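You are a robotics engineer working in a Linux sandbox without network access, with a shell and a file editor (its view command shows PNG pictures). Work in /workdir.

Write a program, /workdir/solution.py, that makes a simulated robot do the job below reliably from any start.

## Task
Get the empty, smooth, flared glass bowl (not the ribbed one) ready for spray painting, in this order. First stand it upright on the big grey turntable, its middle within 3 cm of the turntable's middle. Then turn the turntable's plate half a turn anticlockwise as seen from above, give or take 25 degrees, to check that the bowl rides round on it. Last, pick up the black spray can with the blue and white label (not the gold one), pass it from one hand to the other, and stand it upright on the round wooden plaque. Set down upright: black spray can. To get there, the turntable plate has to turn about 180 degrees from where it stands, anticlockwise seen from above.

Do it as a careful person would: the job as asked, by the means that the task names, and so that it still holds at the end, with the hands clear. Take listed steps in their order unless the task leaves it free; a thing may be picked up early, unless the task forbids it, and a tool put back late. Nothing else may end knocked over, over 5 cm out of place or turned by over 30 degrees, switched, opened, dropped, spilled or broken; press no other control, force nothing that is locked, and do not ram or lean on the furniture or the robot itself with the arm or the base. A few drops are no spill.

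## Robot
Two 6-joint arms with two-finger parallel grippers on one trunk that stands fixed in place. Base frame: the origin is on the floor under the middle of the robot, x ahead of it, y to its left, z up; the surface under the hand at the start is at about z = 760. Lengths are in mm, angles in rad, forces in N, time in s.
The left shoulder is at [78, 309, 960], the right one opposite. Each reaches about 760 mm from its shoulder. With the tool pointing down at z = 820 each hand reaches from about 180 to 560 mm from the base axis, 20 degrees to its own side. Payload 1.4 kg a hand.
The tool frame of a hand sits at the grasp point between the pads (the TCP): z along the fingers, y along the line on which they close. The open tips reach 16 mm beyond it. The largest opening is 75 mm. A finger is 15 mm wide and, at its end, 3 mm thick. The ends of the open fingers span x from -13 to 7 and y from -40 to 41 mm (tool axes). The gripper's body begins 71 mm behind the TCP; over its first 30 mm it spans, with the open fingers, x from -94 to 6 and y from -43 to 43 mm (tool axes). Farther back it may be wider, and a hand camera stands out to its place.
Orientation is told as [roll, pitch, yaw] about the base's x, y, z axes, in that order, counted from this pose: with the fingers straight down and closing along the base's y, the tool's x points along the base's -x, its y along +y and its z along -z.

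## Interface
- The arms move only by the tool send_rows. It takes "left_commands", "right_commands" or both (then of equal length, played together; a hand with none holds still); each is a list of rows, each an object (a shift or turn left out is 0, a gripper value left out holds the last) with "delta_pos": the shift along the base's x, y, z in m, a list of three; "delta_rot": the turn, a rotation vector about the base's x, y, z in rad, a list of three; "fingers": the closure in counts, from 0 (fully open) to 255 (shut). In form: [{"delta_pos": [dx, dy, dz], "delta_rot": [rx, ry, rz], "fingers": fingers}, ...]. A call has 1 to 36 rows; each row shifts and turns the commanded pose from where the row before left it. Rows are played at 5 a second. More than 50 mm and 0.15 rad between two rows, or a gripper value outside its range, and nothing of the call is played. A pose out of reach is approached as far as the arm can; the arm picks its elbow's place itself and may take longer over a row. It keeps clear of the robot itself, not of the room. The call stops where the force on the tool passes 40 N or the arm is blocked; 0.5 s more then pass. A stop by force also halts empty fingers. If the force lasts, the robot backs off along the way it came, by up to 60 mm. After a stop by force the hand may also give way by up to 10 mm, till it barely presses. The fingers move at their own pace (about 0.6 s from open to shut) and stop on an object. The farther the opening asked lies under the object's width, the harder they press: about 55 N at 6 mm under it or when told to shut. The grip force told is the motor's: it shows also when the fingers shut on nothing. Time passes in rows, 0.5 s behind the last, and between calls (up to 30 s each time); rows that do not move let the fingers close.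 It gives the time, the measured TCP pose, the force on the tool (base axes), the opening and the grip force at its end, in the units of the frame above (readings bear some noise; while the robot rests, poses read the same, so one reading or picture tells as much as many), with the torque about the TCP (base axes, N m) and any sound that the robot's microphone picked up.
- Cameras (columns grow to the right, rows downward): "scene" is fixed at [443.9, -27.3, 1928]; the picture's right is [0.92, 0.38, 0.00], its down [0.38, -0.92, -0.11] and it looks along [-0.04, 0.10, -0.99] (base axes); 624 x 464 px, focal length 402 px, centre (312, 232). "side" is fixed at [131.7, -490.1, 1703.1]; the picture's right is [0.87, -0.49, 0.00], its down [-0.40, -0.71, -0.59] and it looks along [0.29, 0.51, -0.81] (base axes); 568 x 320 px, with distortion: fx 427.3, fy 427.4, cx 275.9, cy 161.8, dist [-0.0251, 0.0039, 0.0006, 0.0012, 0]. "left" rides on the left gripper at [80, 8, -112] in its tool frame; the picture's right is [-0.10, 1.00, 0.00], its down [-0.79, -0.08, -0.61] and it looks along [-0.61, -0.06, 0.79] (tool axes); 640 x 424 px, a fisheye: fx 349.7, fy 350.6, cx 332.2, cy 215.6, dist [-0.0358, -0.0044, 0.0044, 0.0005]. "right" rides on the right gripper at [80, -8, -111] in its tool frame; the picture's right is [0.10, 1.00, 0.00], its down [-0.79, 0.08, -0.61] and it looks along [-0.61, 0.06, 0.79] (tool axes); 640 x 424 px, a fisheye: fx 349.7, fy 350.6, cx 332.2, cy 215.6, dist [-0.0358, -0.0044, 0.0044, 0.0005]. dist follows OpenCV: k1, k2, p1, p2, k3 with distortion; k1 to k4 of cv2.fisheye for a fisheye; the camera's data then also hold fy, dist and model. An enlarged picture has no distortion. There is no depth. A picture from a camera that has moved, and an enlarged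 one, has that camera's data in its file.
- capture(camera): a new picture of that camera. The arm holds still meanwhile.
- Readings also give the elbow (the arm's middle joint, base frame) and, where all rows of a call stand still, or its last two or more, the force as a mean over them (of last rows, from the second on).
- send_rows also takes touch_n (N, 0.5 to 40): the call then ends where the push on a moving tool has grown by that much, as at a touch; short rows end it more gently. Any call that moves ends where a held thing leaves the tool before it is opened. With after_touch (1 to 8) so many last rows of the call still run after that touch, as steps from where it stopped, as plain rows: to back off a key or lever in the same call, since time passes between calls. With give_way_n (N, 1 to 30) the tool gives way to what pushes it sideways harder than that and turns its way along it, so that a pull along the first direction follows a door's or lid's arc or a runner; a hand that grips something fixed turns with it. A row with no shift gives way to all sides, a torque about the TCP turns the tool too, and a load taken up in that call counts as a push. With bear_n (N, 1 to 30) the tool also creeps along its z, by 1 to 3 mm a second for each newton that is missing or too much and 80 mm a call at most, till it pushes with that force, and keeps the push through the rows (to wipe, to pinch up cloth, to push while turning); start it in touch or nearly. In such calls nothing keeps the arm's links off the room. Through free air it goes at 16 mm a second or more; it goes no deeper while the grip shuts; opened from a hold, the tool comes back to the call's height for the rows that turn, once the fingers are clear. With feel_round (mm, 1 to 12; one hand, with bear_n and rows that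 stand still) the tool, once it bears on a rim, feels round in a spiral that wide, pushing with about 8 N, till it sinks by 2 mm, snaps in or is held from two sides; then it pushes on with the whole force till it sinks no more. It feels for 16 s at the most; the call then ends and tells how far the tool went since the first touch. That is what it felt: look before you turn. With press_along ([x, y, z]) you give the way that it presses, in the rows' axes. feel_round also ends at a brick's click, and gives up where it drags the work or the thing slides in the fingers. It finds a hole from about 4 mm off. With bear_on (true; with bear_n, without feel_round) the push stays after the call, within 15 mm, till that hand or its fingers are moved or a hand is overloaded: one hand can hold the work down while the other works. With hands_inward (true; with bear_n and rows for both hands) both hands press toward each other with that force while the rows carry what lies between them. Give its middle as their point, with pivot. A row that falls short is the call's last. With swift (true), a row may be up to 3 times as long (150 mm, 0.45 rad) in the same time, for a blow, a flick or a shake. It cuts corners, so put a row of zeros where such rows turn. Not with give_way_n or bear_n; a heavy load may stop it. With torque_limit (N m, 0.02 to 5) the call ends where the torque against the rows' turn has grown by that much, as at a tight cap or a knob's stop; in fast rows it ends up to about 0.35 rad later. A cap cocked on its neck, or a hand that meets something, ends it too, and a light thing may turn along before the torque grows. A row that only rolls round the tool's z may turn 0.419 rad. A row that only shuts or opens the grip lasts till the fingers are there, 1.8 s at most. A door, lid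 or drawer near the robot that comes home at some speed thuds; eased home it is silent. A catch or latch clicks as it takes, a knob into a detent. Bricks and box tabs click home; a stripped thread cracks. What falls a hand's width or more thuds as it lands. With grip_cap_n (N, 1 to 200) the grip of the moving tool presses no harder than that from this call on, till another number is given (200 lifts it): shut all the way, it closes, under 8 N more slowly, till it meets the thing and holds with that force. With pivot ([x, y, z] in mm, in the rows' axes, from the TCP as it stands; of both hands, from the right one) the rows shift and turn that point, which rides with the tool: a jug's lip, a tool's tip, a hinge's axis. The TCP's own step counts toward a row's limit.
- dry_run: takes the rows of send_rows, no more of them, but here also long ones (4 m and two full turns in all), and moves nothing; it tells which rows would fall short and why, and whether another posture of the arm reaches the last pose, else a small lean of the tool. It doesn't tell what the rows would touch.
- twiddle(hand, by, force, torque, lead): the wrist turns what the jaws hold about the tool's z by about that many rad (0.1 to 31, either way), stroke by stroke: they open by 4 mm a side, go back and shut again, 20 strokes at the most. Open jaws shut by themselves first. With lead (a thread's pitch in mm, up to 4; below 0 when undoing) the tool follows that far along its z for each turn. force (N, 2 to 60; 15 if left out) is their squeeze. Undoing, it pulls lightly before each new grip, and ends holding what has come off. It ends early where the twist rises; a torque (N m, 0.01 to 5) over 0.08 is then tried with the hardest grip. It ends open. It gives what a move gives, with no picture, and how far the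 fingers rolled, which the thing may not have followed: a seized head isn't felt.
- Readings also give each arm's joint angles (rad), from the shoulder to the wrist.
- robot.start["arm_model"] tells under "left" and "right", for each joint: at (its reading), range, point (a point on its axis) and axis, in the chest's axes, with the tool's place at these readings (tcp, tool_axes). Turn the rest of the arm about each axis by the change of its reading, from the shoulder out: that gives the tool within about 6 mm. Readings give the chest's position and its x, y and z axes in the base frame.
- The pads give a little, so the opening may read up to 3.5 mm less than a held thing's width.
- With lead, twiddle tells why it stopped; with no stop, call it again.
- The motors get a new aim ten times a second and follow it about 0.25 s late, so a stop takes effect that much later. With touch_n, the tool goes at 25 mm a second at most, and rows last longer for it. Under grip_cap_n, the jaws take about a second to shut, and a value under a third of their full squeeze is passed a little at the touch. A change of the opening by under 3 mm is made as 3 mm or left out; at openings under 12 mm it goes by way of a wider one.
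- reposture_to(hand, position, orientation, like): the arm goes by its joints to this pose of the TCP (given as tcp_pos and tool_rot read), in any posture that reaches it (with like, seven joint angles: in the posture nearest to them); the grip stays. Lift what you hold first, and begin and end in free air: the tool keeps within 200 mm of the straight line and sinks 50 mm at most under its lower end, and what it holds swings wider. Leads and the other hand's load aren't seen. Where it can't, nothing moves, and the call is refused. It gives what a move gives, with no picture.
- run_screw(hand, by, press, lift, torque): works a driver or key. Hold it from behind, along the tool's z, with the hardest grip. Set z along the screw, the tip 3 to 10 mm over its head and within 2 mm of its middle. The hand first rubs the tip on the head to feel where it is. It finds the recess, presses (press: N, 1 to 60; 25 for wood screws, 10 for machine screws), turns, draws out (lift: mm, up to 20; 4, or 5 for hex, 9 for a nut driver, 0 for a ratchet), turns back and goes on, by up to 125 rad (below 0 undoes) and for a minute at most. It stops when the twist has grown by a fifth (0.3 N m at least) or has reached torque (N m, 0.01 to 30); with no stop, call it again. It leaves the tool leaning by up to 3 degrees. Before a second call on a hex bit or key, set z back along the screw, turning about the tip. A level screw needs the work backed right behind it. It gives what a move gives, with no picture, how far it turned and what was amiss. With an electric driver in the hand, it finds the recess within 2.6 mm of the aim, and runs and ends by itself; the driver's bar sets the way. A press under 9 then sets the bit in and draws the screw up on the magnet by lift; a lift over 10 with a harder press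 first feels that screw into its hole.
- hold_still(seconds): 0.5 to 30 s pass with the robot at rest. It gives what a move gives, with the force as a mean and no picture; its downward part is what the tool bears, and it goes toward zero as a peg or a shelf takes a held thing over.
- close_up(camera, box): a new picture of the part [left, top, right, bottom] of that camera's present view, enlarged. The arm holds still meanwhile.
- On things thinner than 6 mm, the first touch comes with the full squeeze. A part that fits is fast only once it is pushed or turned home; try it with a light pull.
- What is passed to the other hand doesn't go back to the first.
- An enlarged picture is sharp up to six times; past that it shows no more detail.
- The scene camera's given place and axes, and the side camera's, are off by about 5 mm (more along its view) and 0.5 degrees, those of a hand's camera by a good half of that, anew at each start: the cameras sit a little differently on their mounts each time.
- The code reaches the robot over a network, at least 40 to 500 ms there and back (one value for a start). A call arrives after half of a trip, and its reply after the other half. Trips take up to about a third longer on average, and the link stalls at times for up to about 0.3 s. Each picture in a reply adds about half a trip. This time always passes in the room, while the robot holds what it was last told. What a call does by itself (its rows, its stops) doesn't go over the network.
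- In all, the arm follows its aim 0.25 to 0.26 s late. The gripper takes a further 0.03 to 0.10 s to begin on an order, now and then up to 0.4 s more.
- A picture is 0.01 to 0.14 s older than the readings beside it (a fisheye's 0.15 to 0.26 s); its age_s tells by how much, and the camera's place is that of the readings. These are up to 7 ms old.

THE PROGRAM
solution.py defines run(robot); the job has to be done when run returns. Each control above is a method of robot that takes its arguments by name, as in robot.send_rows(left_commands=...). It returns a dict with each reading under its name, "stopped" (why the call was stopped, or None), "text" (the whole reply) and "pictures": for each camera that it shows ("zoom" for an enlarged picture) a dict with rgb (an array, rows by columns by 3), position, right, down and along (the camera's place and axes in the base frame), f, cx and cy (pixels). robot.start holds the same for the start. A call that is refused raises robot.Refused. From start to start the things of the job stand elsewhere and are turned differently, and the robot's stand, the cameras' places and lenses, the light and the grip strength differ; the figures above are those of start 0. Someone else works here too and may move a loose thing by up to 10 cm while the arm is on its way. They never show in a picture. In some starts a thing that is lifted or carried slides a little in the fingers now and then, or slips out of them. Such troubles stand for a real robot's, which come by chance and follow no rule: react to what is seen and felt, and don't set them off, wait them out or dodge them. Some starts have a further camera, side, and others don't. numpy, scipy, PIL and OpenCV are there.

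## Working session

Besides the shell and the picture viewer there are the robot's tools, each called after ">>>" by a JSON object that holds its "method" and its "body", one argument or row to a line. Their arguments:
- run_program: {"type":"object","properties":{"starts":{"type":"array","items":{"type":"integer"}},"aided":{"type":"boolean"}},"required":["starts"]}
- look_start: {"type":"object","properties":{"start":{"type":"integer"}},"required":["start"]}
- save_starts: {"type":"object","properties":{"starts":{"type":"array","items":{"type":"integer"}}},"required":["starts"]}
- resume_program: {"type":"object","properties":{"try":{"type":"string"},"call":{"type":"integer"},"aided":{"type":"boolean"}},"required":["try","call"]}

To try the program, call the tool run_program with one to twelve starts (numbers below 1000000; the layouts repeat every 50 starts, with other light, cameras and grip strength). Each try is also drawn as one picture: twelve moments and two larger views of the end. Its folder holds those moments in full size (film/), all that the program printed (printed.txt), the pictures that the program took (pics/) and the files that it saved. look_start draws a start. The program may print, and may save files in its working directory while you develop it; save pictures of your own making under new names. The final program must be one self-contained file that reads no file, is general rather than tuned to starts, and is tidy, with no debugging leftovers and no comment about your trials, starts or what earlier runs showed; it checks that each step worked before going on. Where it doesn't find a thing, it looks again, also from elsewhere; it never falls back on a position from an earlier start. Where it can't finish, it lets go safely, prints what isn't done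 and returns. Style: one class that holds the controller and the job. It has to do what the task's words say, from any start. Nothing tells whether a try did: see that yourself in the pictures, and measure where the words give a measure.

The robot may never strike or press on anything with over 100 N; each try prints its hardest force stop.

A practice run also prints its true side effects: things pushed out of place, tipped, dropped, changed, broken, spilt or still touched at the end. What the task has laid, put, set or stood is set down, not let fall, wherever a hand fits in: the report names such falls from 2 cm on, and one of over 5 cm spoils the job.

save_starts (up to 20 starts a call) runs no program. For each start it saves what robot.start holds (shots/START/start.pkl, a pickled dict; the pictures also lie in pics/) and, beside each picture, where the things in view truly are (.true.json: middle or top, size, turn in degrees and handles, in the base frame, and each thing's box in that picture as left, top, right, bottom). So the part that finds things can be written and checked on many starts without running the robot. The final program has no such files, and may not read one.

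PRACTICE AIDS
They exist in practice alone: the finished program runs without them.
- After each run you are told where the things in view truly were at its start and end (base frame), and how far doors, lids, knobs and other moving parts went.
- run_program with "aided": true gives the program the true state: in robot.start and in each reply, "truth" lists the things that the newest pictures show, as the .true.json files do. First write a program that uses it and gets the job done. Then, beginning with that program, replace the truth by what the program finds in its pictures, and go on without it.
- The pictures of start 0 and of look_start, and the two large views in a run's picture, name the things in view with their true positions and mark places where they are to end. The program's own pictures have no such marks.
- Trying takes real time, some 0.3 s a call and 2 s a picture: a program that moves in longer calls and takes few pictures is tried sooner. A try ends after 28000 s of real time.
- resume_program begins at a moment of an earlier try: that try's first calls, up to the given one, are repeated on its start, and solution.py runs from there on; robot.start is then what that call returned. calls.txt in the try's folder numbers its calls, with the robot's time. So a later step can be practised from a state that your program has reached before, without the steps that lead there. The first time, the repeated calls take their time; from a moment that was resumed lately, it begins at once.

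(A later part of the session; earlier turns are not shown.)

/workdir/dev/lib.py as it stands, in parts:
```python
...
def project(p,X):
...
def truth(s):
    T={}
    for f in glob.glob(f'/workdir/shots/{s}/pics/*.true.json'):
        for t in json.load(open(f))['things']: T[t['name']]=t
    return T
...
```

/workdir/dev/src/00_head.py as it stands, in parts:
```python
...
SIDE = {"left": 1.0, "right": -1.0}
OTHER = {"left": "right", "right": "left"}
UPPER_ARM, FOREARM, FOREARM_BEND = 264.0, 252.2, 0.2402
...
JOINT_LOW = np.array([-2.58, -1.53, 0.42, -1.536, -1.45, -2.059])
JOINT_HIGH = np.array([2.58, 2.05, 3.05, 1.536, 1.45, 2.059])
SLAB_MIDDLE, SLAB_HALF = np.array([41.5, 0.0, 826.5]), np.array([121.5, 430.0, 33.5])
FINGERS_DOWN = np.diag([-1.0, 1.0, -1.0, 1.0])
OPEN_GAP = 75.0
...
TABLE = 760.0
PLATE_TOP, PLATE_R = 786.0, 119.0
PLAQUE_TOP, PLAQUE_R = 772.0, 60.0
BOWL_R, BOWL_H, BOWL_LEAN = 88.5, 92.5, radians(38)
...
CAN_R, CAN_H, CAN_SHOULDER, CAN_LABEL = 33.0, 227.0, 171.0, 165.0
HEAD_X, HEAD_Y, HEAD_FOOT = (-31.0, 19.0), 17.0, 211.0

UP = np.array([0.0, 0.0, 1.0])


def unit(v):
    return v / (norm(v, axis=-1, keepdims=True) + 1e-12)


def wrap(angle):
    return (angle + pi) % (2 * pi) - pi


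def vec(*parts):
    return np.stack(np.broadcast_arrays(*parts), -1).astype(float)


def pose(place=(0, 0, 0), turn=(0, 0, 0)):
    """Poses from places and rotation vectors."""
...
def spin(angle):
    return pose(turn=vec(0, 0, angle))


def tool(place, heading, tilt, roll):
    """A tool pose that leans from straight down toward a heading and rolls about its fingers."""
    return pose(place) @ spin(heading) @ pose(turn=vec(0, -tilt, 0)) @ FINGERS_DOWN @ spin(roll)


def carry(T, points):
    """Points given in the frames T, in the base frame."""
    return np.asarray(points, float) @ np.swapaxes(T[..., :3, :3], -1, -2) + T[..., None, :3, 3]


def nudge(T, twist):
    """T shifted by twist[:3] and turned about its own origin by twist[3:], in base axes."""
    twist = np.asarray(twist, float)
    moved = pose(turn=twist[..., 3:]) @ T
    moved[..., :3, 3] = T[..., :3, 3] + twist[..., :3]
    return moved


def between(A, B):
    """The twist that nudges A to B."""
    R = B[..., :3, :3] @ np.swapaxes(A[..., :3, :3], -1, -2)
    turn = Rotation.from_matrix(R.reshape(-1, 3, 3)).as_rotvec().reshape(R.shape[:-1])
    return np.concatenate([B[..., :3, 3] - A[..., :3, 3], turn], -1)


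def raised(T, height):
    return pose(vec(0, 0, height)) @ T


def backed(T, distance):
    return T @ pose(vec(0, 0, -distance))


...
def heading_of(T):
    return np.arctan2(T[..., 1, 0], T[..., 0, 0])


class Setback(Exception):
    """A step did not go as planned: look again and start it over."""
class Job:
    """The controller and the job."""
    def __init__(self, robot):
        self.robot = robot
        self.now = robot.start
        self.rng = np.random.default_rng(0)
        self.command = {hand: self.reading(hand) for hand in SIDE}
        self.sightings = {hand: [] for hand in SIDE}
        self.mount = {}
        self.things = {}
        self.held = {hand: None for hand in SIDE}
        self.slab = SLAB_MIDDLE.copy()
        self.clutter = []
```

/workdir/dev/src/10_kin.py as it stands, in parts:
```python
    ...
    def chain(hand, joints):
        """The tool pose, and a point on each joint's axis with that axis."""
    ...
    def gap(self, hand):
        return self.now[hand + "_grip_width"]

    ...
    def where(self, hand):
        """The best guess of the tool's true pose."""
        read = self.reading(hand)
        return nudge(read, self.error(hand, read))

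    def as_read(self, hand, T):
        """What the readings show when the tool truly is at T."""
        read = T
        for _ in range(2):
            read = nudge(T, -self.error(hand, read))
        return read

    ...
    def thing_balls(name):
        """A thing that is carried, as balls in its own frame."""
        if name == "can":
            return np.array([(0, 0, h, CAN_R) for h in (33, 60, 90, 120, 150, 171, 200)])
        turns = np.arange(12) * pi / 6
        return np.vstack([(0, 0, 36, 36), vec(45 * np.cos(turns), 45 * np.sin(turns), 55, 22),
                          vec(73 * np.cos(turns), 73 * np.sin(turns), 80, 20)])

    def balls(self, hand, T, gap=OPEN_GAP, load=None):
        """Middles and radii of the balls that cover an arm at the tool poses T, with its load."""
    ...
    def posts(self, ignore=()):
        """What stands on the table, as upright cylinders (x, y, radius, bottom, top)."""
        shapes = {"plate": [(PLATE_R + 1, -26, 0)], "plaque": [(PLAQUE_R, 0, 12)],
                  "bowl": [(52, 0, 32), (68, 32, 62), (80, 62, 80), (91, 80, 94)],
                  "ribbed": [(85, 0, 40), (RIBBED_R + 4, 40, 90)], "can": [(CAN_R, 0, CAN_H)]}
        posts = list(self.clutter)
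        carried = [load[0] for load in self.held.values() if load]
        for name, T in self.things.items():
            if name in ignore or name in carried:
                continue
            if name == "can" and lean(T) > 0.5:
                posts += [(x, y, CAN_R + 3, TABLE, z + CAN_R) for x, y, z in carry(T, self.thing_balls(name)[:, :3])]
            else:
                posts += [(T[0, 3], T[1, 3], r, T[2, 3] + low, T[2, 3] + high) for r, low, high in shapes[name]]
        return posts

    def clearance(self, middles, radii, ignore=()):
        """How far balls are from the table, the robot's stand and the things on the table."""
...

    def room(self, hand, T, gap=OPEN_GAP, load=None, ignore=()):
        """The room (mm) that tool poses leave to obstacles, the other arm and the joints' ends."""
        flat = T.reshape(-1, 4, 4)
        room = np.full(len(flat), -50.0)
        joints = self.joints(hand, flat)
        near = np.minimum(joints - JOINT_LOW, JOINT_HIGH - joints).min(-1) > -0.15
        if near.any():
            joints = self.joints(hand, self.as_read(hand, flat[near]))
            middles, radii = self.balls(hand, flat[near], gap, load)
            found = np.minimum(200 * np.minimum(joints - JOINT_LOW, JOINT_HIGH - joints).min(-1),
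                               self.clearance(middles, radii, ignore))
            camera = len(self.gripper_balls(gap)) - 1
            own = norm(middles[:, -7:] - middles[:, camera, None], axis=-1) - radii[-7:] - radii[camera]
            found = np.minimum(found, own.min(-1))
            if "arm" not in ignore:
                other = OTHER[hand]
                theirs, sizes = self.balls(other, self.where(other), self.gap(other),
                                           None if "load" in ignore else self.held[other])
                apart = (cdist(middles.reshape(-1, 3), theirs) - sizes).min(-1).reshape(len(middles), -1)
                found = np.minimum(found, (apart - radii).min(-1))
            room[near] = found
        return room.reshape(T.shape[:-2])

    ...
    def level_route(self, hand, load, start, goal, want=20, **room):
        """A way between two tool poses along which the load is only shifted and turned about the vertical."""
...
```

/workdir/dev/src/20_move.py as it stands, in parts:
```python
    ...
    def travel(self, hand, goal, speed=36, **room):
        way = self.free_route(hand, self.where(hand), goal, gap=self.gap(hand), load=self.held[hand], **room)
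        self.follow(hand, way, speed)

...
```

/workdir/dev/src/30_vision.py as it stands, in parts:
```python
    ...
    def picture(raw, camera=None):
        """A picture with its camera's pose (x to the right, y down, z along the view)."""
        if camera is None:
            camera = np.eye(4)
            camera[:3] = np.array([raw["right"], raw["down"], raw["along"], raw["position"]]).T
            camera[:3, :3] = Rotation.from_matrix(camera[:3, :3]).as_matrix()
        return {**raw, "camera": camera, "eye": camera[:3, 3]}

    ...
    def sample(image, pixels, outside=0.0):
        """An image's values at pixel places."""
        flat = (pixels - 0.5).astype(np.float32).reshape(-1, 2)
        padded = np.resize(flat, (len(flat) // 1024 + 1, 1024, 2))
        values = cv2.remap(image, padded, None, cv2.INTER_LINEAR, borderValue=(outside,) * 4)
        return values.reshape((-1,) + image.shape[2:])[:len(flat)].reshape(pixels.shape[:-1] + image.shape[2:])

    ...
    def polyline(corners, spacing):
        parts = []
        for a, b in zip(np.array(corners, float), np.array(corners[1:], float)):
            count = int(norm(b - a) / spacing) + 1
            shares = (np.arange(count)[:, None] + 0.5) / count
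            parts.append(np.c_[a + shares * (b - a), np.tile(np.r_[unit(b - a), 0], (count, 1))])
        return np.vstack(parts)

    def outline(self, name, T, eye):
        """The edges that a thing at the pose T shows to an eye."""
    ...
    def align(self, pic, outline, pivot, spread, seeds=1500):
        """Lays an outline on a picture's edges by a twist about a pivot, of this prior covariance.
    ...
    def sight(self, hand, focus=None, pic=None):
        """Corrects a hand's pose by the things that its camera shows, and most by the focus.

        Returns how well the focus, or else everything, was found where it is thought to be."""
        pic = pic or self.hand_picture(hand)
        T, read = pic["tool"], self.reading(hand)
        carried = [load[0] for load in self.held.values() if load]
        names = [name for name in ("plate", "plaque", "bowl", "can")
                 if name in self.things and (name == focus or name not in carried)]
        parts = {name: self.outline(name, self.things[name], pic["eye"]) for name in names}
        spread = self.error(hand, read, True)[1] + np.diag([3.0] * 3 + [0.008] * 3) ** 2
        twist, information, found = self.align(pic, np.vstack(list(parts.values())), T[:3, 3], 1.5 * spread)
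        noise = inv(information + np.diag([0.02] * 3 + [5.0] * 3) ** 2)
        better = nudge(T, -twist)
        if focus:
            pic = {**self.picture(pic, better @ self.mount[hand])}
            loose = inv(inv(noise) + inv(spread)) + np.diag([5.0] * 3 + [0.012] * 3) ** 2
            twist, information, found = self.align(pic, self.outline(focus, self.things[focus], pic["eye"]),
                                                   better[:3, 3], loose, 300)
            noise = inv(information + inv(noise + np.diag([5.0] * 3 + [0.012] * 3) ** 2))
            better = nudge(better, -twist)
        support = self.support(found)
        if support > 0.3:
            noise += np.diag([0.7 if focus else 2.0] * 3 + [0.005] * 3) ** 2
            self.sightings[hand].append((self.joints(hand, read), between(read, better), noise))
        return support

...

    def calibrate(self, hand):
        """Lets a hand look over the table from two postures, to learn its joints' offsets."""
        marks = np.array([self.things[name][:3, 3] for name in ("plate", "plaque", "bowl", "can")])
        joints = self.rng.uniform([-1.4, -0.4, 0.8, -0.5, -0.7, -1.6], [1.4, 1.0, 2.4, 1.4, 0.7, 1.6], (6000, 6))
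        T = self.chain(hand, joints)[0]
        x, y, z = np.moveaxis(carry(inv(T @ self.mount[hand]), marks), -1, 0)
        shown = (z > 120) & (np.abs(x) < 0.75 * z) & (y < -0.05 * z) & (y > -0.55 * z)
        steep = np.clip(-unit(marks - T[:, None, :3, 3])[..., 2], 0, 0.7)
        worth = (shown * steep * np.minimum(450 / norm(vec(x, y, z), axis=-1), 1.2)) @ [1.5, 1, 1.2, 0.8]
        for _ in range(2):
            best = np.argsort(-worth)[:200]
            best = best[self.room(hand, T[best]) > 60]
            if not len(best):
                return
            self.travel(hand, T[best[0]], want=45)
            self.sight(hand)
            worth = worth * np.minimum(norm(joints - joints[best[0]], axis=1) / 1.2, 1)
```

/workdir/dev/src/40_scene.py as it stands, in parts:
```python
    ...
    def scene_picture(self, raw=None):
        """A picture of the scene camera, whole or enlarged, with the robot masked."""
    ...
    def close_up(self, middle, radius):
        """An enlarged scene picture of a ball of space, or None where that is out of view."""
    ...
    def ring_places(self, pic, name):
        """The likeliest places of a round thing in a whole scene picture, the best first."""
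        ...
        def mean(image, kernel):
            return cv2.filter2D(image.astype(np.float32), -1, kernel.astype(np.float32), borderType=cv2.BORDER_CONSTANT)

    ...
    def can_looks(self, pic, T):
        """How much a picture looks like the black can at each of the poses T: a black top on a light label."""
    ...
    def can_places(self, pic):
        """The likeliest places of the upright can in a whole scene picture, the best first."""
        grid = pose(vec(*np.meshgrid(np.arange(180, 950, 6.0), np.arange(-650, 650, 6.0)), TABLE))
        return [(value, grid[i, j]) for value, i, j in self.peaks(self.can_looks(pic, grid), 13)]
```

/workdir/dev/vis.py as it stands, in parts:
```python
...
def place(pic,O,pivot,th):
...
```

View /workdir/tmp/a.png

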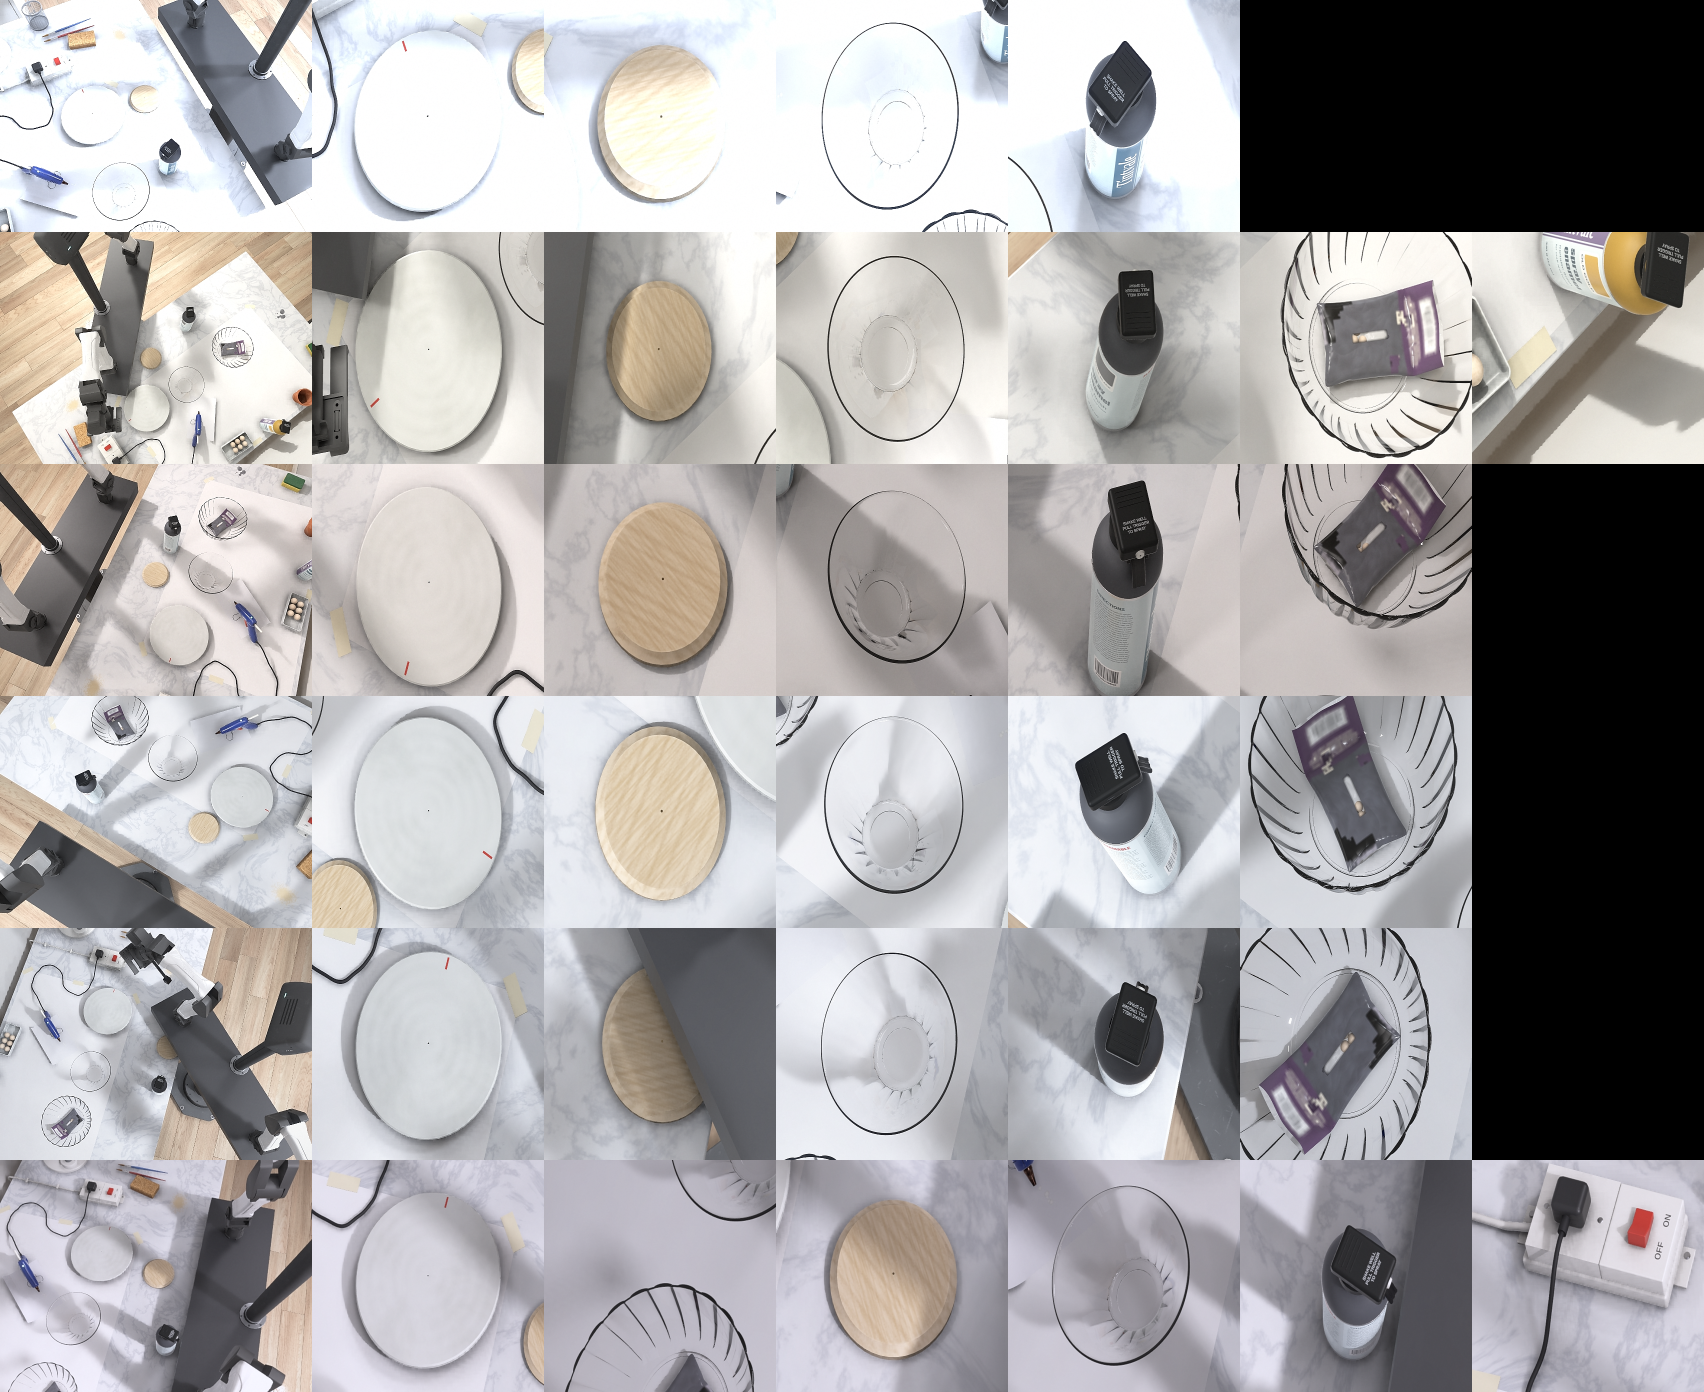

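```bash
cd /workdir; cat > dev/src/45_survey.py <<'E'

    def ground(self, place, name):
        """The height at which a thing stands at a place."""
        for under, radius, top in (("plate", PLATE_R, PLATE_TOP), ("plaque", PLAQUE_R - 6, PLAQUE_TOP)):
            if name in ("bowl", "can") and under in self.things and norm(place[:2] - self.things[under][:2, 3]) < radius:
                return top
        return PLATE_TOP if name == "plate" else TABLE

    def lettering(self, pic, T):
        """How much more the trigger's end of the can's head glitters with white print than the other end."""
        grey = pic["rgb"].mean(-1).astype(np.float32)
        ends = [self.sample(grey, self.project(pic, carry(T, vec(x + np.arange(-7, 8)[:, None], np.arange(-11, 12),
                                                                 CAN_H).reshape(-1, 3)))) for x in (-18, 6)]
        first, second = (np.percentile(end, 90) - np.percentile(end, 30) for end in ends)
        return (first - second) / (first + second + 10)

    def fit(self, pic, name, T):
        """Fits a thing that stands near the pose T to a scene picture. Returns its support and pose."""
        def step(T, shift, turn, seeds):
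            spread = np.diag([shift, shift, 0.01, 1e-4, 1e-4, turn]) ** 2
            twist, _, found = self.align(pic, self.outline(name, T, pic["eye"]), T[:3, 3], spread, seeds)
            return self.support(found), nudge(T, twist)

        if name != "can":
            return step(step(T, 8, 1e-4, 400)[1], 1.5, 1e-4, 30)
        fits = [step(T @ spin(turn), 6, 0.2, 500) for turn in np.arange(12) * pi / 6]
        support, T = max(fits, key=lambda fit: fit[0] + 0.15 * self.lettering(pic, fit[1]))
        support, T = step(T, 1.5, 0.05, 50)
        return support * np.clip(self.can_looks(pic, T) / 0.6, 0, 1), T

    def inspect(self, name, T):
        """Looks closely for a thing near the pose T. Returns its support and pose."""
        height, radius = {"plate": (0, 140), "plaque": (6, 80), "bowl": (75, 115), "can": (135, 85)}[name]
        pic = self.close_up(T[:3, 3] + height * UP, radius)
        if pic is None:
            return 0.0, T
        support, T = self.fit(pic, name, T)
        rise = self.ground(T[:3, 3], name) - T[2, 3]
        return self.fit(pic, name, raised(T, rise)) if abs(rise) > 1 else (support, T)

    def locate(self, pic, name):
        """Finds a thing from a whole scene picture on. Returns its pose, or None."""
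        best, found = 0.4, None
        for score, T in self.can_places(pic) if name == "can" else self.ring_places(pic, name):
            if best < min(score, 1) - 0.15 or found is None:
                support, T = self.inspect(name, T)
                if support * min(score, 1) > best:
                    best, found = support * min(score, 1), T
        return found

    def locate_slab(self, pic):
        """Finds the front edge of the robot's stand as the scene camera sees it."""
        x, y, z = SLAB_MIDDLE + SLAB_HALF
        edge = self.polyline([(x, -y, z), (x, y, z)], 8)
        grey = pic["rgb"].mean(-1).astype(np.float32)
        shifts = np.arange(-30, 31.0)
        profile = self.sample(grey, self.project(pic, edge[:, None, :3] + shifts[:, None] * [1, 0, 0]), np.nan)
        steps = np.nan_to_num(profile[:, 4:] - profile[:, :-4]).mean(0)
        if steps.max() > 10:
            self.slab = SLAB_MIDDLE + [shifts[2:-2][steps.argmax()], 0, 0]

    def tick_angle(self, pic):
        """The direction of the plate's red tick from its middle, or None where it doesn't show."""
        colour = pic["rgb"].astype(np.float32)
        red = (colour[..., 0] - colour[..., 1:].max(-1)) / (colour[..., 0] + 30)
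        turns, radii = np.arange(-pi, pi, 0.005), np.arange(99, 112, 2.0)[:, None]
        ring = self.things["plate"][:3, 3] + vec(radii * np.cos(turns), radii * np.sin(turns), 0)
        redness = self.sample(red, self.project(pic, ring)).mean(0)
        redness -= (np.roll(redness, 12) + np.roll(redness, -12)) / 2
        return turns[redness.argmax()] if redness.max() > 0.06 else None
E
cat > dev/t16.py <<'E'
import sys,glob,pickle,numpy as np,time
exec(''.join(open(f).read() for f in sorted(glob.glob('/workdir/dev/src/[0-4]*.py'))))
import lib
np.set_printoptions(precision=1,suppress=True,linewidth=200)
class R: pass
NM={'plate':'turntable plate','plaque':'round wooden plaque','bowl':'flared bowl','can':'black spray paint can'}
for f in sorted(glob.glob('/workdir/runs/'+sys.argv[1]+'_*/log.pkl')):
    L=pickle.load(open(f,'rb')); r=R(); r.start=L['now']; j=Job(r); s=int(f.split('start')[1].split('/')[0]); T={**lib.truth(s%50),**L['truth']}
    pic=j.scene_picture(L['whole']); j.locate_slab(pic); out=f'{s} slab {j.slab[0]-41.5}'
    for n,v,P,z in L['zooms']:
        t0=time.time(); z=j.scene_picture(z); sup,Q=j.fit(z,n,P); e=Q[:2,3]-T[NM[n]]['centre'][:2]
        out+=f' | {n} {v:.2f} {sup:.2f} '+(f'{e}' if norm(e)<40 else 'FALSE')
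        if n=='can' and norm(e)<40: out+=f" yaw {np.degrees(wrap(heading_of(Q)-radians(T[NM[n]]['yaw']))):.0f} let {j.lettering(z,Q):.2f} {time.time()-t0:.1f}s"
        if n=='plate' and norm(e)<40: j.things['plate']=Q; out+=f' tick {np.degrees(j.tick_angle(z)):.1f}'
    print(out)
E
cd dev; python3 t16.py 007
```

```text
10 slab 26.0 | plate 0.84 0.78 [-1.3 -7.8] tick -89.5 | plaque 0.74 0.67 [ -0.8 -12.4] | bowl 1.42 0.87 [-2.2 -9.9] | can 0.93 0.64 [-1.1 -9.3] yaw 2 let 0.89 0.8s
12 slab -8.0 | plate 0.91 0.96 [-12.6   8.8] tick -135.0 | plaque 1.01 0.76 [-13.7   9.7] | bowl 1.36 0.70 [-13.1   8.4] | can 0.99 0.80 [-13.9  10.1] yaw -1 let 0.78 0.8s | can 0.85 0.16 FALSE | can 0.81 0.25 FALSE
2 slab 24.0 | plate 0.88 0.96 [-1.1  2. ] tick -89.5 | plaque 0.96 0.78 [-2.   1.9] | bowl 1.16 0.83 [-2.4  2.5] | can 0.96 0.73 [-2.6  0.6] yaw -0 let 0.87 0.9s | can 0.83 0.09 FALSE
27 slab 2.0 | plate 1.03 0.80 [2.6 1.9] tick -90.3 | plaque 1.12 0.69 [2.  2.3] | bowl 1.26 0.76 [1.9 3.6] | can 0.99 0.73 [0.4 4.9] yaw 0 let 0.85 1.0s | can 0.90 0.20 FALSE
4 slab 5.0 | plate 0.91 0.86 [-4.  -4.5] tick -134.4 | plaque 0.95 0.76 [-4.3 -8.2] | bowl 1.38 0.94 [-5.7 -6.7] | can 0.96 0.78 [-4.2 -7.7] yaw 0 let 0.90 0.8s | can 0.79 0.12 FALSE
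7 slab -9.0 | plate 0.85 0.80 [-14.1   7.6] tick -89.5 | plate 0.70 0.57 FALSE | plaque 1.03 0.79 [-10.5   6.2] | bowl 1.20 0.93 [-10.7   3. ] | can 0.72 0.57 [-7.9  3.9] yaw 0 let 0.82 0.8s | can 0.57 0.20 FALSE | can 0.53 0.07 FALSE
```

```bash
cd /workdir; python3 - <<'E'
import re
def sub(p,a,b):
    p='/workdir/dev/src/'+p; s=open(p).read(); assert s.count(a)==1,(p,a,s.count(a)); open(p,'w').write(s.replace(a,b))
sub('45_survey.py','''        edge = self.polyline([(x, -y, z), (x, y, z)], 8)
''','''        z -= 2 * SLAB_HALF[2] * (pic["eye"][0] > x)
        edge = self.polyline([(x, -y, z), (x, y, z)], 8)
''')
sub('10_kin.py','''        if name == "can":
            return np.array([(0, 0, h, CAN_R) for h in (33, 60, 90, 120, 150, 171, 200)])
        turns = np.arange(12) * pi / 6
        return np.vstack([(0, 0, 36, 36), vec(45 * np.cos(turns), 45 * np.sin(turns), 55, 22),
                          vec(73 * np.cos(turns), 73 * np.sin(turns), 80, 20)])
''','''        def hoop(radius, height, size, count):
            turns = np.arange(count) * 2 * pi / count
            return vec(radius * np.cos(turns), radius * np.sin(turns), height, size)

        if name == "can":
            return np.vstack([vec(0, 0, [33, 60, 90, 120, 150, 171, 200], CAN_R), hoop(24, 9, 9, 8)])
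        return np.vstack([hoop(28, 12, 12, 8), hoop(45, 55, 22, 10), hoop(73, 80, 20, 12)])
''')
sub('10_kin.py','''    def room(self, hand, T, gap=OPEN_GAP, load=None, ignore=()):
        """The room (mm) that tool poses leave to obstacles, the other arm and the joints' ends."""
        flat = T.reshape(-1, 4, 4)
        room = np.full(len(flat), -50.0)
        joints = self.joints(hand, flat)
        near = np.minimum(joints - JOINT_LOW, JOINT_HIGH - joints).min(-1) > -0.15
        if near.any():
            joints = self.joints(hand, self.as_read(hand, flat[near]))
            middles, radii = self.balls(hand, flat[near], gap, load)
            found = np.minimum(200 * np.minimum(joints - JOINT_LOW, JOINT_HIGH - joints).min(-1),
                               self.clearance(middles, radii, ignore))
''','''    def leeway(self, hand, T):
        """How far tool poses are from the ends of the arm's joints and of its reach, roughly in mm."""
        joints = self.joints(hand, T)
        stretch = (UPPER_ARM + FOREARM) * (0.996 - np.cos((joints[..., 2] - FOREARM_BEND) / 2))
        return np.minimum(200 * np.minimum(joints - JOINT_LOW, JOINT_HIGH - joints).min(-1), stretch)

    def room(self, hand, T, gap=OPEN_GAP, load=None, ignore=()):
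        """The room (mm) that tool poses leave to obstacles, the other arm and the joints' ends."""
        flat = T.reshape(-1, 4, 4)
        room = np.full(len(flat), -50.0)
        within = np.flatnonzero((self.leeway(hand, flat) > -30) & (norm(self.chain(hand, self.joints(hand, flat))[0]
                                                                        - flat, axis=(1, 2)) < 25))
        for near in np.array_split(within, len(within) // 1000 + 1)[:len(within)]:
            middles, radii = self.balls(hand, flat[near], gap, load)
            found = np.minimum(self.leeway(hand, self.as_read(hand, flat[near])), self.clearance(middles, radii, ignore))
''')
sub('10_kin.py','''                posts += [(x, y, CAN_R + 3, TABLE, z + CAN_R) for x, y, z in carry(T, self.thing_balls(name)[:, :3])]''',
'''                posts += [(x, y, CAN_R + 3, TABLE, z + CAN_R) for x, y, z in carry(T, self.thing_balls(name)[:7, :3])]''')
s=open('/workdir/dev/src/30_vision.py').read()
i=s.index('    def calibrate(self')
s=s[:i]+'''    def look_at(self, hand, places, unlike=None):
        """Takes a hand to a roomy pose from which its camera has a good view of these places."""
        joints = self.rng.uniform([-1.6, -0.5, 0.8, -0.5, -1.0, -1.7], [1.6, 1.1, 2.6, 1.4, 1.0, 1.7], (8000, 6))
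        T = self.chain(hand, joints)[0]
        camera = T @ self.mount[hand]
        x, y, z = np.moveaxis(carry(inv(camera), places), -1, 0)
        shown = (z > 120) & (np.abs(x) < 0.7 * z) & (y < -0.08 * z) & (y > -0.5 * z)
        sights = unit(places - camera[:, None, :3, 3])
        worth = shown * np.clip(-sights[..., 2], 0, 0.75) * np.minimum(400 / norm(vec(x, y, z), axis=-1), 1.2)
        other = OTHER[hand]
        for middle, radius in zip(*self.balls(other, self.where(other), self.gap(other))):
            ahead = np.maximum(((places - middle) * sights).sum(-1, keepdims=True), 0)
            worth *= np.where(norm(places - ahead * sights - middle, axis=-1) > radius + 15, 1, 0.7)
        worth = worth.sum(-1)
        if unlike is not None:
            worth *= np.minimum(norm(joints - self.joints(hand, unlike), axis=1) / 1.2, 1)
        best = np.argsort(-worth)[:400]
        best = best[(self.room(hand, T[best]) > 50) & (worth[best] > 0)]
        if not len(best):
            raise Setback(f"the {hand} hand finds no place to look from")
        self.travel(hand, T[best[0]], want=45)

    def calibrate(self, hand):
        """Lets a hand look over the table from two postures, to learn its joints' offsets."""
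        marks = np.array([self.things[name][:3, 3] for name in WORK if name in self.things])
        for unlike in (False, True):
            self.look_at(hand, marks, self.where(hand) if unlike else None)
            self.sight(hand)
'''
s=s.replace('''        names = [name for name in ("plate", "plaque", "bowl", "can")
                 if name in self.things and (name == focus or name not in carried)]''','''        names = [name for name in WORK if name in self.things and (name == focus or name not in carried)]''')
s=s.replace('pic = {**self.picture(pic, better @ self.mount[hand])}','pic = self.picture(pic, better @ self.mount[hand])')
s=s.replace('''        support = self.support(found)
        if support > 0.3:
            noise +=''','''        change = between(T, better)
        support = self.support(found) * (change @ np.linalg.solve(spread + noise, change) < 30)
        if support > 0.3:
            noise +=''')
open('/workdir/dev/src/30_vision.py','w').write(s)
sub('00_head.py','''HEAD_X, HEAD_Y, HEAD_FOOT = (-31.0, 19.0), 17.0, 211.0
''','''HEAD_X, HEAD_Y, HEAD_FOOT = (-31.0, 19.0), 17.0, 211.0
WORK = ("plate", "plaque", "bowl", "can")

# The handling.
CARRY_HEIGHT = {"bowl": 24.0, "can": 30.0}
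OPENING = {"bowl": 56.0, "can": OPEN_GAP}
STANDOFF = {"bowl": 75.0, "can": 60.0}
TURNS = np.arange(24) * pi / 12
''')
sub('00_head.py','''        self.clutter = []
''','''        self.clutter = []
        self.first_tick = None
        self.receiver = None
''')
E
cat > dev/src/50_plan.py <<'E'

    # ------------------------------------------------------------------ choosing grasps

    @staticmethod
    def worry(room):
        """The cost of having only so much room."""
        return np.where(room > 2, 10 * np.exp(-np.maximum(room, 0) / 10), np.inf)

    def access(self, hand, name, T, lift=True, ignore=()):
        """The cost of coming to grasp poses T with open fingers, or leaving them, and of lifting from there."""
        ignore = (name, *ignore)
        room = self.room(hand, T, OPENING[name], ignore=ignore)
        good = room > 0
        for step in (backed(T[good], STANDOFF[name]), raised(T[good], CARRY_HEIGHT[name] + 5))[:1 + lift]:
            room[good] = np.minimum(room[good], self.room(hand, step, OPENING[name], ignore=ignore))
        return self.worry(room)

    @staticmethod
    def bowl_grasps():
        """Pinches of the bowl's wall under its rim, with the camera to either side."""
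        return tool((-79, 0, 81), 0, BOWL_LEAN, np.array([-pi / 2, pi / 2])) @ pose((8, 0, 0))

    @staticmethod
    def can_grasps():
        """Grasps of the can by the sides of its head or round its body, their costs, and which are by the head."""
        head = [(pitch, flip) for pitch in radians(np.arange(-80, 81, 10)) for flip in (0, pi)
                if pitch * np.cos(flip) > -1.05]
        body = [(height, radians(dip), flip) for height in (105, 125, 145)
                for dip, flip in ((0, 0), (10, 0), (0, pi), (20, pi))]
        grasps = [tool((0, 0, 219), 0, pitch, flip) @ pose((3, 0, 0)) for pitch, flip in head]
        grasps += [tool((7, 0, height), 0, pi / 2 - dip, flip) for height, dip, flip in body]
        costs = [pitch ** 2 / 2 for pitch, _ in head] + [abs(height - 130) / 30 for height, _, _ in body]
        return np.array(grasps), np.array(costs), np.arange(len(grasps)) < len(head)

    def free_spots(self, name, spacing):
        """Poses on the bare table between the hands where a thing could stand clear of the others."""
        radius = BOWL_R if name == "bowl" else CAN_R + 25
        places = vec(*np.meshgrid(np.arange(230, 720, spacing), np.arange(-400, 401, spacing)), TABLE).reshape(-1, 3)
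        middles = places[:, None] + vec(0, 0, [5, 90, 180])
        return pose(places[self.clearance(middles, radius, ("table", name)) > 15])

    def carry_way(self, hand, load, start, spot):
        """A level way for a load from the tool pose start to above a spot."""
        goal = raised(spot, CARRY_HEIGHT[load[0]]) @ inv(load[1])
        return self.level_route(hand, load, start, goal, gap=30, ignore=(load[0], "table"))

    def plan_move(self, name, spots, hands=tuple(SIDE)):
        """The best way to stand a thing on one of the spots with one hand: (cost, hand, grasp, pose at the end)."""
        if name == "bowl":
            kinds, costs, fixed = self.bowl_grasps(), np.zeros(2), np.zeros(2, bool)
        else:
            kinds, costs, fixed = self.can_grasps()
        here, options = self.things[name], []
        for hand in hands:
            grasps = spin(TURNS)[None] @ kinds[:, None]
            take = self.access(hand, name, here @ grasps) + costs[:, None]
            take[fixed, 1:] = np.inf
            leave = self.access(hand, name, spots[:, None, None] @ grasps, ignore=("plate", "plaque"))
            twist = np.abs(wrap(heading_of(spots)[:, None, None] + TURNS - heading_of(here) - TURNS[:, None]))
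            total = take[:, :, None] + leave[:, :, None] + 0.5 * twist[:, None]
            for index in np.argsort(total, axis=None)[:12]:
                s, k, i, j = np.unravel_index(index, total.shape)
                options.append((total[s, k, i, j], hand, grasps[k, i], spots[s] @ spin(TURNS[j] - TURNS[i])))
        for cost, hand, grasp, end in sorted(options, key=lambda option: option[0]):
            start = raised(here, CARRY_HEIGHT[name]) @ grasp
            if cost < np.inf and self.carry_way(hand, (name, inv(grasp)), start, end) is not None:
                return cost, hand, grasp, end
        return np.inf, None, None, None

    def can_spot(self):
        """The pose nearest to the plaque's middle where the can has room to stand."""
        shifts = vec(*np.meshgrid(*[np.arange(-36, 37, 2.0)] * 2), 0).reshape(-1, 3)
        places = self.things["plaque"][:3, 3] + shifts + (PLAQUE_TOP - TABLE) * UP
        room = self.clearance(places[:, None] + vec(0, 0, [33, 60, 90, 150]), CAN_R, ("table", "plaque", "can"))
        return pose(places[np.argmin(norm(shifts, axis=1) + 4 * np.maximum(6 - room, 0))])

    def plan_pass(self):
        """The best way to pass the can: (giver, its grasp, the can's pose at the meeting, the taker's grasp)."""
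        kinds, costs, by_head = self.can_grasps()
        grasps = spin(TURNS)[None] @ kinds[:, None]
        costs = costs[:, None] + np.where(by_head[:, None] & (TURNS > 0), np.inf, 0)
        here, goal = self.things["can"], self.can_spot()
        spots = raised(self.free_spots("can", 60), CARRY_HEIGHT["can"])
        sums = (np.arange(24)[:, None] + np.arange(24)) % 24
        meet = {hand: self.access(hand, "can", spots[:, None, None] @ grasps, False, ("arm",)) for hand in SIDE}
        options = []
        for giver, taker in OTHER.items():
            take = self.access(giver, "can", here @ grasps) + costs + 1.5 * ~by_head[:, None]
            leave = self.access(taker, "can", goal @ grasps, ignore=("plaque",)).min(1, keepdims=True) + costs
            way = (cdist(spots[:, :2, 3], [here[:2, 3], goal[:2, 3]]).sum(1)[:, None] / 300
                   + 0.4 * np.abs(wrap(TURNS - heading_of(here))))
            give = meet[giver][:, :, sums].transpose(0, 3, 1, 2) + take
            get = meet[taker][:, :, sums].transpose(0, 3, 1, 2) + leave + 50 * (self.receiver == giver)
            for first, second in ((by_head, ~by_head), (~by_head, by_head), (~by_head, ~by_head)) * 3:
                sides = [np.where(kept[:, None], side + self.rng.uniform(0, 1, side.shape[2:]), np.inf)
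                         .reshape(way.shape + (-1,)).argmin(-1) for side, kept in ((give, first), (get, second))]
                total = way + sum(np.take_along_axis(side.reshape(way.shape + (-1,)), i[..., None], -1)[..., 0]
                                  for side, i in zip((give, get), sides))
                for index in np.argsort(total, axis=None)[:25]:
                    s, t = np.unravel_index(index, total.shape)
                    meeting = spots[s] @ spin(TURNS[t])
                    a, b = (grasps.reshape(-1, 4, 4)[i[s, t]] for i in sides)
                    cost = total[s, t] + self.worry(self.between_hands(giver, meeting @ a, meeting @ b))
                    options.append((cost, giver, a, meeting, b))
        for cost, giver, a, meeting, b in sorted(options, key=lambda option: option[0])[:12]:
            spot = raised(meeting, -CARRY_HEIGHT["can"])
            if cost < np.inf and self.carry_way(giver, ("can", inv(a)), raised(here, CARRY_HEIGHT["can"]) @ a,
                                                spot) is not None:
                self.plan_cost = cost
                return giver, a, meeting, b
        raise Setback("there is no way to pass the can")

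    def between_hands(self, giver, giving, taking):
        """The room between the arms while one comes to the can and the other then leaves it."""
        depths = np.array([0, STANDOFF["can"]])
        first, sizes = self.balls(giver, backed(giving, depths))
        second, radii = self.balls(OTHER[giver], backed(taking, depths))
        return (norm(first[:, None, :, None] - second[None, :, None], axis=-1) - sizes[:, None] - radii).min()

    def plan_stroke(self, angle):
        """The best stroke of shut fingertips on the plate's rim toward a turn by this angle: (hand, tool poses)."""
        step = radians(5)
        turns = np.sign(angle) * step * np.arange(72)
        count = min(int(abs(angle) / step) + 1, 19)
        ways = np.array([tool((-104, 0, 0), slant, tilt, roll) @ pose((0, 0, -16))
                         for slant in (-0.6, -0.3, 0, 0.3, 0.6) for tilt in radians([20, 30, 40, 50])
                         for roll in (-pi / 2, pi / 2, pi)])
        T = self.things["plate"] @ spin(turns)[None] @ ways[:, None]
        best = (np.inf,)
        for hand in SIDE:
            room = np.minimum(self.room(hand, T, 0, ignore=("plate",)), self.room(hand, raised(T, 35), 0))
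            cost = self.worry(room - 5) + 0.3 * np.abs(np.arccos(-T[..., 2, 2]) - 0.6)
            worst = cost
            for length in range(1, count + 1):
                worst = np.maximum(worst, np.roll(cost, -length, axis=1))
                total = worst + 4 * count / length
                if total.min() < best[0]:
                    way, first = np.unravel_index(total.argmin(), total.shape)
                    best = (total.min(), hand, ways[way], turns[first], min(length * step, abs(angle)))
        if best[0] == np.inf:
            raise Setback("neither hand can reach the plate's rim")
        self.plan_cost = best[0]
        _, hand, way, first, length = best
        turns = first + np.sign(angle) * np.linspace(0, length, int(length / 0.05) + 3)
        return hand, self.things["plate"] @ spin(turns) @ way
E
cat > dev/t17.py <<'E'
import sys,glob,pickle,numpy as np,time
exec(''.join(open(f).read() for f in sorted(glob.glob('/workdir/dev/src/[0-5]*.py'))))
import lib
np.set_printoptions(precision=0,suppress=True,linewidth=200)
class R: pass
def setup(s):
    r=R(); r.start=dict(lib.start(s)); T=lib.truth(s)
    for h in SIDE:
        P=Job.chain(h,[1.25*SIDE[h],-0.35,1.65,1.25,0,0])[0]
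        r.start[h+'_tcp_pos']=P[:3,3]; r.start[h+'_tool_rot']=Rotation.from_matrix((P@FINGERS_DOWN)[:3,:3]).as_euler('xyz')
    j=Job(r); tt=np.array(T['turntable']['top']); a=radians(T['turntable']['yaw']+90)
    at=lambda n:pose([*T[n]['centre'][:2],760])
    j.things={'plate':pose(tt),'plaque':at('round wooden plaque'),'bowl':at('flared bowl'),'can':at('black spray paint can')@spin(radians(T['black spray paint can']['yaw'])),'ribbed':pose(tt+spin(a)[:3,:3]@[10,544,-26])}
    return j
def desc(g): return f'h{g[2,3]:.0f} tilt{np.degrees(np.arccos(-g[2,2])):.0f} cam{"up" if g[2,0]>0.1 else "dn"}'
if __name__=='__main__':
  for s in map(int,sys.argv[1:]) if len(sys.argv)>1 else range(40):
    j=setup(s); t0=time.time(); out=f'{s:2d} '
    c,h,g,e=j.plan_move('bowl',j.things['plate'][None]); out+=f'bowl {c:.1f} {h} {time.time()-t0:.1f}s'
    j.things['bowl']=j.things['plate'].copy(); t0=time.time()
    try:
        h,W=j.plan_stroke(pi); out+=f' | turn {h} {j.plan_cost:.1f} n{len(W)} tilt{np.degrees(np.arccos(-W[0,2,2])):.0f} {time.time()-t0:.1f}s'
    except Setback as e: out+=' | '+str(e)
    t0=time.time()
    try:
        h,a,m,b=j.plan_pass(); out+=f' | can {h} {j.plan_cost:.1f} {desc(a)} -> {desc(b)} at {m[:2,3]} {time.time()-t0:.1f}s'
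    except Setback as e: out+=' | '+str(e)
    print(out,flush=True)
E
cd dev; python3 t16.py 007 | cut -c1-20; timeout 550 python3 t17.py
```

```text
10 slab 0.0 | plate 
12 slab -15.0 | plat
2 slab -3.0 | plate 
27 slab -1.0 | plate
4 slab -5.0 | plate 
7 slab -11.0 | plate
 0 bowl 0.5 right 0.2s | turn right 7.3 n27 tilt50 0.1s | can left 5.4 h125 tilt70 camup -> h221 tilt50 camup at [290.  80.] 1.8s
 1 bowl 0.4 right 0.1s | turn right 7.3 n27 tilt50 0.1s | can left 4.9 h217 tilt40 camdn -> h125 tilt80 camdn at [350. 140.] 1.8s
 2 bowl 0.2 right 0.1s | turn right 6.6 n30 tilt50 0.2s | can left 4.5 h125 tilt70 camup -> h216 tilt60 camdn at [290. 200.] 1.5s
 3 bowl 0.2 right 0.2s | turn right 6.4 n32 tilt50 0.1s | can left 2.6 h217 tilt40 camdn -> h125 tilt70 camup at [290. -40.] 1.6s
 4 bowl 0.1 right 0.1s | turn right 6.6 n32 tilt40 0.2s | can right 4.3 h217 tilt50 camdn -> h125 tilt80 camdn at [ 290. -160.] 2.2s
 5 bowl 0.5 right 0.1s | turn right 6.3 n32 tilt50 0.2s | there is no way to pass the can
 6 bowl inf None 0.0s | turn right 7.3 n27 tilt50 0.1s | can left 4.2 h125 tilt70 camup -> h216 tilt60 camdn at [350. 200.] 1.8s
 7 bowl 0.1 right 0.1s | turn right 6.2 n32 tilt40 0.2s | can left 7.9 h218 tilt30 camdn -> h125 tilt80 camdn at [290.  20.] 1.6s
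 8 bowl 0.1 right 0.1s | turn right 6.9 n29 tilt50 0.1s | can right 7.3 h125 tilt80 camdn -> h216 tilt60 camdn at [350. -40.] 1.6s
 9 bowl 0.1 right 0.1s | turn right 6.7 n30 tilt50 0.1s | can left 8.6 h125 tilt80 camdn -> h217 tilt40 camdn at [350.  80.] 1.6s
10 bowl 1.4 right 0.1s | turn right 6.6 n30 tilt50 0.2s | there is no way to pass the can
11 bowl 0.1 right 0.2s | turn right 6.2 n32 tilt40 0.2s | can left 5.6 h145 tilt70 camup -> h217 tilt40 camdn at [290. 140.] 1.7s
12 bowl 0.4 right 0.1s | turn right 6.1 n36 tilt20 0.3s | can right 4.1 h217 tilt50 camdn -> h125 tilt80 camdn at [350.  20.] 2.0s
13 bowl 1.0 right 0.2s | turn right 6.3 n32 tilt50 0.2s | can right 9.8 h125 tilt90 camdn -> h218 tilt20 camdn at [410. 320.] 1.7s
14 bowl 0.1 right 0.2s | turn right 6.6 n30 tilt50 0.2s | can left 3.8 h217 tilt40 camdn -> h125 tilt70 camup at [290.  80.] 1.6s
15 bowl 0.1 right 0.3s | turn right 6.4 n32 tilt50 0.1s | there is no way to pass the can
16 bowl 4.5 right 0.1s | turn right 8.2 n23 tilt50 0.1s | can left 6.3 h125 tilt80 camdn -> h217 tilt50 camdn at [350.  20.] 2.0s
17 bowl 0.1 right 0.1s | turn right 6.7 n30 tilt40 0.2s | can left 5.8 h125 tilt80 camdn -> h217 tilt50 camdn at [350.  80.] 1.6s
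18 bowl 0.2 right 0.1s | turn right 6.7 n30 tilt50 0.1s | can left 6.7 h218 tilt30 camdn -> h125 tilt80 camdn at [350.  20.] 1.7s
19 bowl 0.1 right 0.1s | turn right 7.3 n27 tilt50 0.1s | there is no way to pass the can
20 bowl 0.1 right 0.2s | turn right 7.3 n27 tilt50 0.1s | can left 5.3 h125 tilt70 camup -> h218 tilt30 camdn at [350. -40.] 1.8s
21 bowl 0.6 right 0.1s | turn right 6.6 n30 tilt50 0.2s | can left 6.7 h218 tilt30 camdn -> h125 tilt80 camdn at [350. 200.] 1.6s
22 bowl 0.1 right 0.2s | turn right 6.9 n29 tilt50 0.1s | can left 4.5 h125 tilt70 camup -> h217 tilt50 camdn at [290. 200.] 1.6s
23 bowl 0.2 right 0.2s | turn right 6.9 n29 tilt50 0.1s | can left 4.2 h217 tilt50 camdn -> h125 tilt80 camdn at [410.  80.] 1.7s
24 bowl 0.5 right 0.2s | turn right 6.9 n29 tilt50 0.2s | can right 8.7 h125 tilt80 camdn -> h217 tilt50 camdn at [410. 200.] 1.7s
25 bowl inf None 0.0s | turn right 6.8 n29 tilt40 0.2s | can left 6.3 h216 tilt70 camdn -> h125 tilt70 camup at [350. -40.] 1.7s
26 bowl 0.8 right 0.1s | turn right 6.9 n29 tilt50 0.1s | can left 2.8 h217 tilt50 camdn -> h125 tilt70 camup at [290.  80.] 1.8s
27 bowl 0.1 right 0.1s | turn right 7.1 n27 tilt40 0.2s | can left 5.1 h125 tilt70 camup -> h216 tilt70 camdn at [290. 200.] 1.9s
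28 bowl 0.9 right 0.1s | turn right 6.7 n30 tilt50 0.1s | can left 5.8 h125 tilt70 camup -> h216 tilt70 camdn at [350. 260.] 1.7s
29 bowl 0.1 right 0.1s | turn right 6.6 n30 tilt50 0.1s | can left 3.3 h217 tilt40 camdn -> h125 tilt80 camdn at [350. 140.] 1.6s
30 bowl 0.1 right 0.2s | turn right 6.9 n29 tilt50 0.1s | there is no way to pass the can
31 bowl 0.1 right 0.2s | turn right 6.8 n29 tilt40 0.1s | can right 5.1 h216 tilt60 camdn -> h125 tilt80 camdn at [350. -40.] 1.8s
32 bowl 0.1 right 0.2s | turn right 7.2 n29 tilt40 0.2s | can left 5.2 h125 tilt70 camup -> h221 tilt50 camup at [290.  80.] 1.7s
33 bowl 1.0 left 0.1s | turn right 6.9 n29 tilt50 0.2s | can left 6.8 h218 tilt30 camdn -> h125 tilt80 camdn at [350. 140.] 1.8s
34 bowl 0.1 right 0.1s | turn right 6.9 n29 tilt50 0.2s | can left 5.0 h217 tilt50 camdn -> h125 tilt80 camdn at [350. 140.] 1.7s
35 bowl inf None 0.0s | turn right 8.2 n23 tilt50 0.1s | can left 6.5 h125 tilt80 camdn -> h217 tilt50 camdn at [410. -40.] 2.1s
36 bowl 0.2 right 0.2s | turn right 6.3 n32 tilt50 0.2s | can left 6.3 h125 tilt80 camdn -> h217 tilt40 camdn at [290. -40.] 1.8s
37 bowl 0.9 left 0.1s | turn right 8.3 n23 tilt50 0.1s | can right 6.6 h125 tilt80 camdn -> h216 tilt60 camdn at [350. -40.] 1.8s
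38 bowl 0.1 right 0.3s | turn right 6.3 n32 tilt50 0.2s | there is no way to pass the can
39 bowl 0.7 right 0.1s | turn right 6.1 n34 tilt50 0.2s | can left 9.9 h125 tilt80 camdn -> h216 tilt70 camdn at [410. 140.] 1.8s
```

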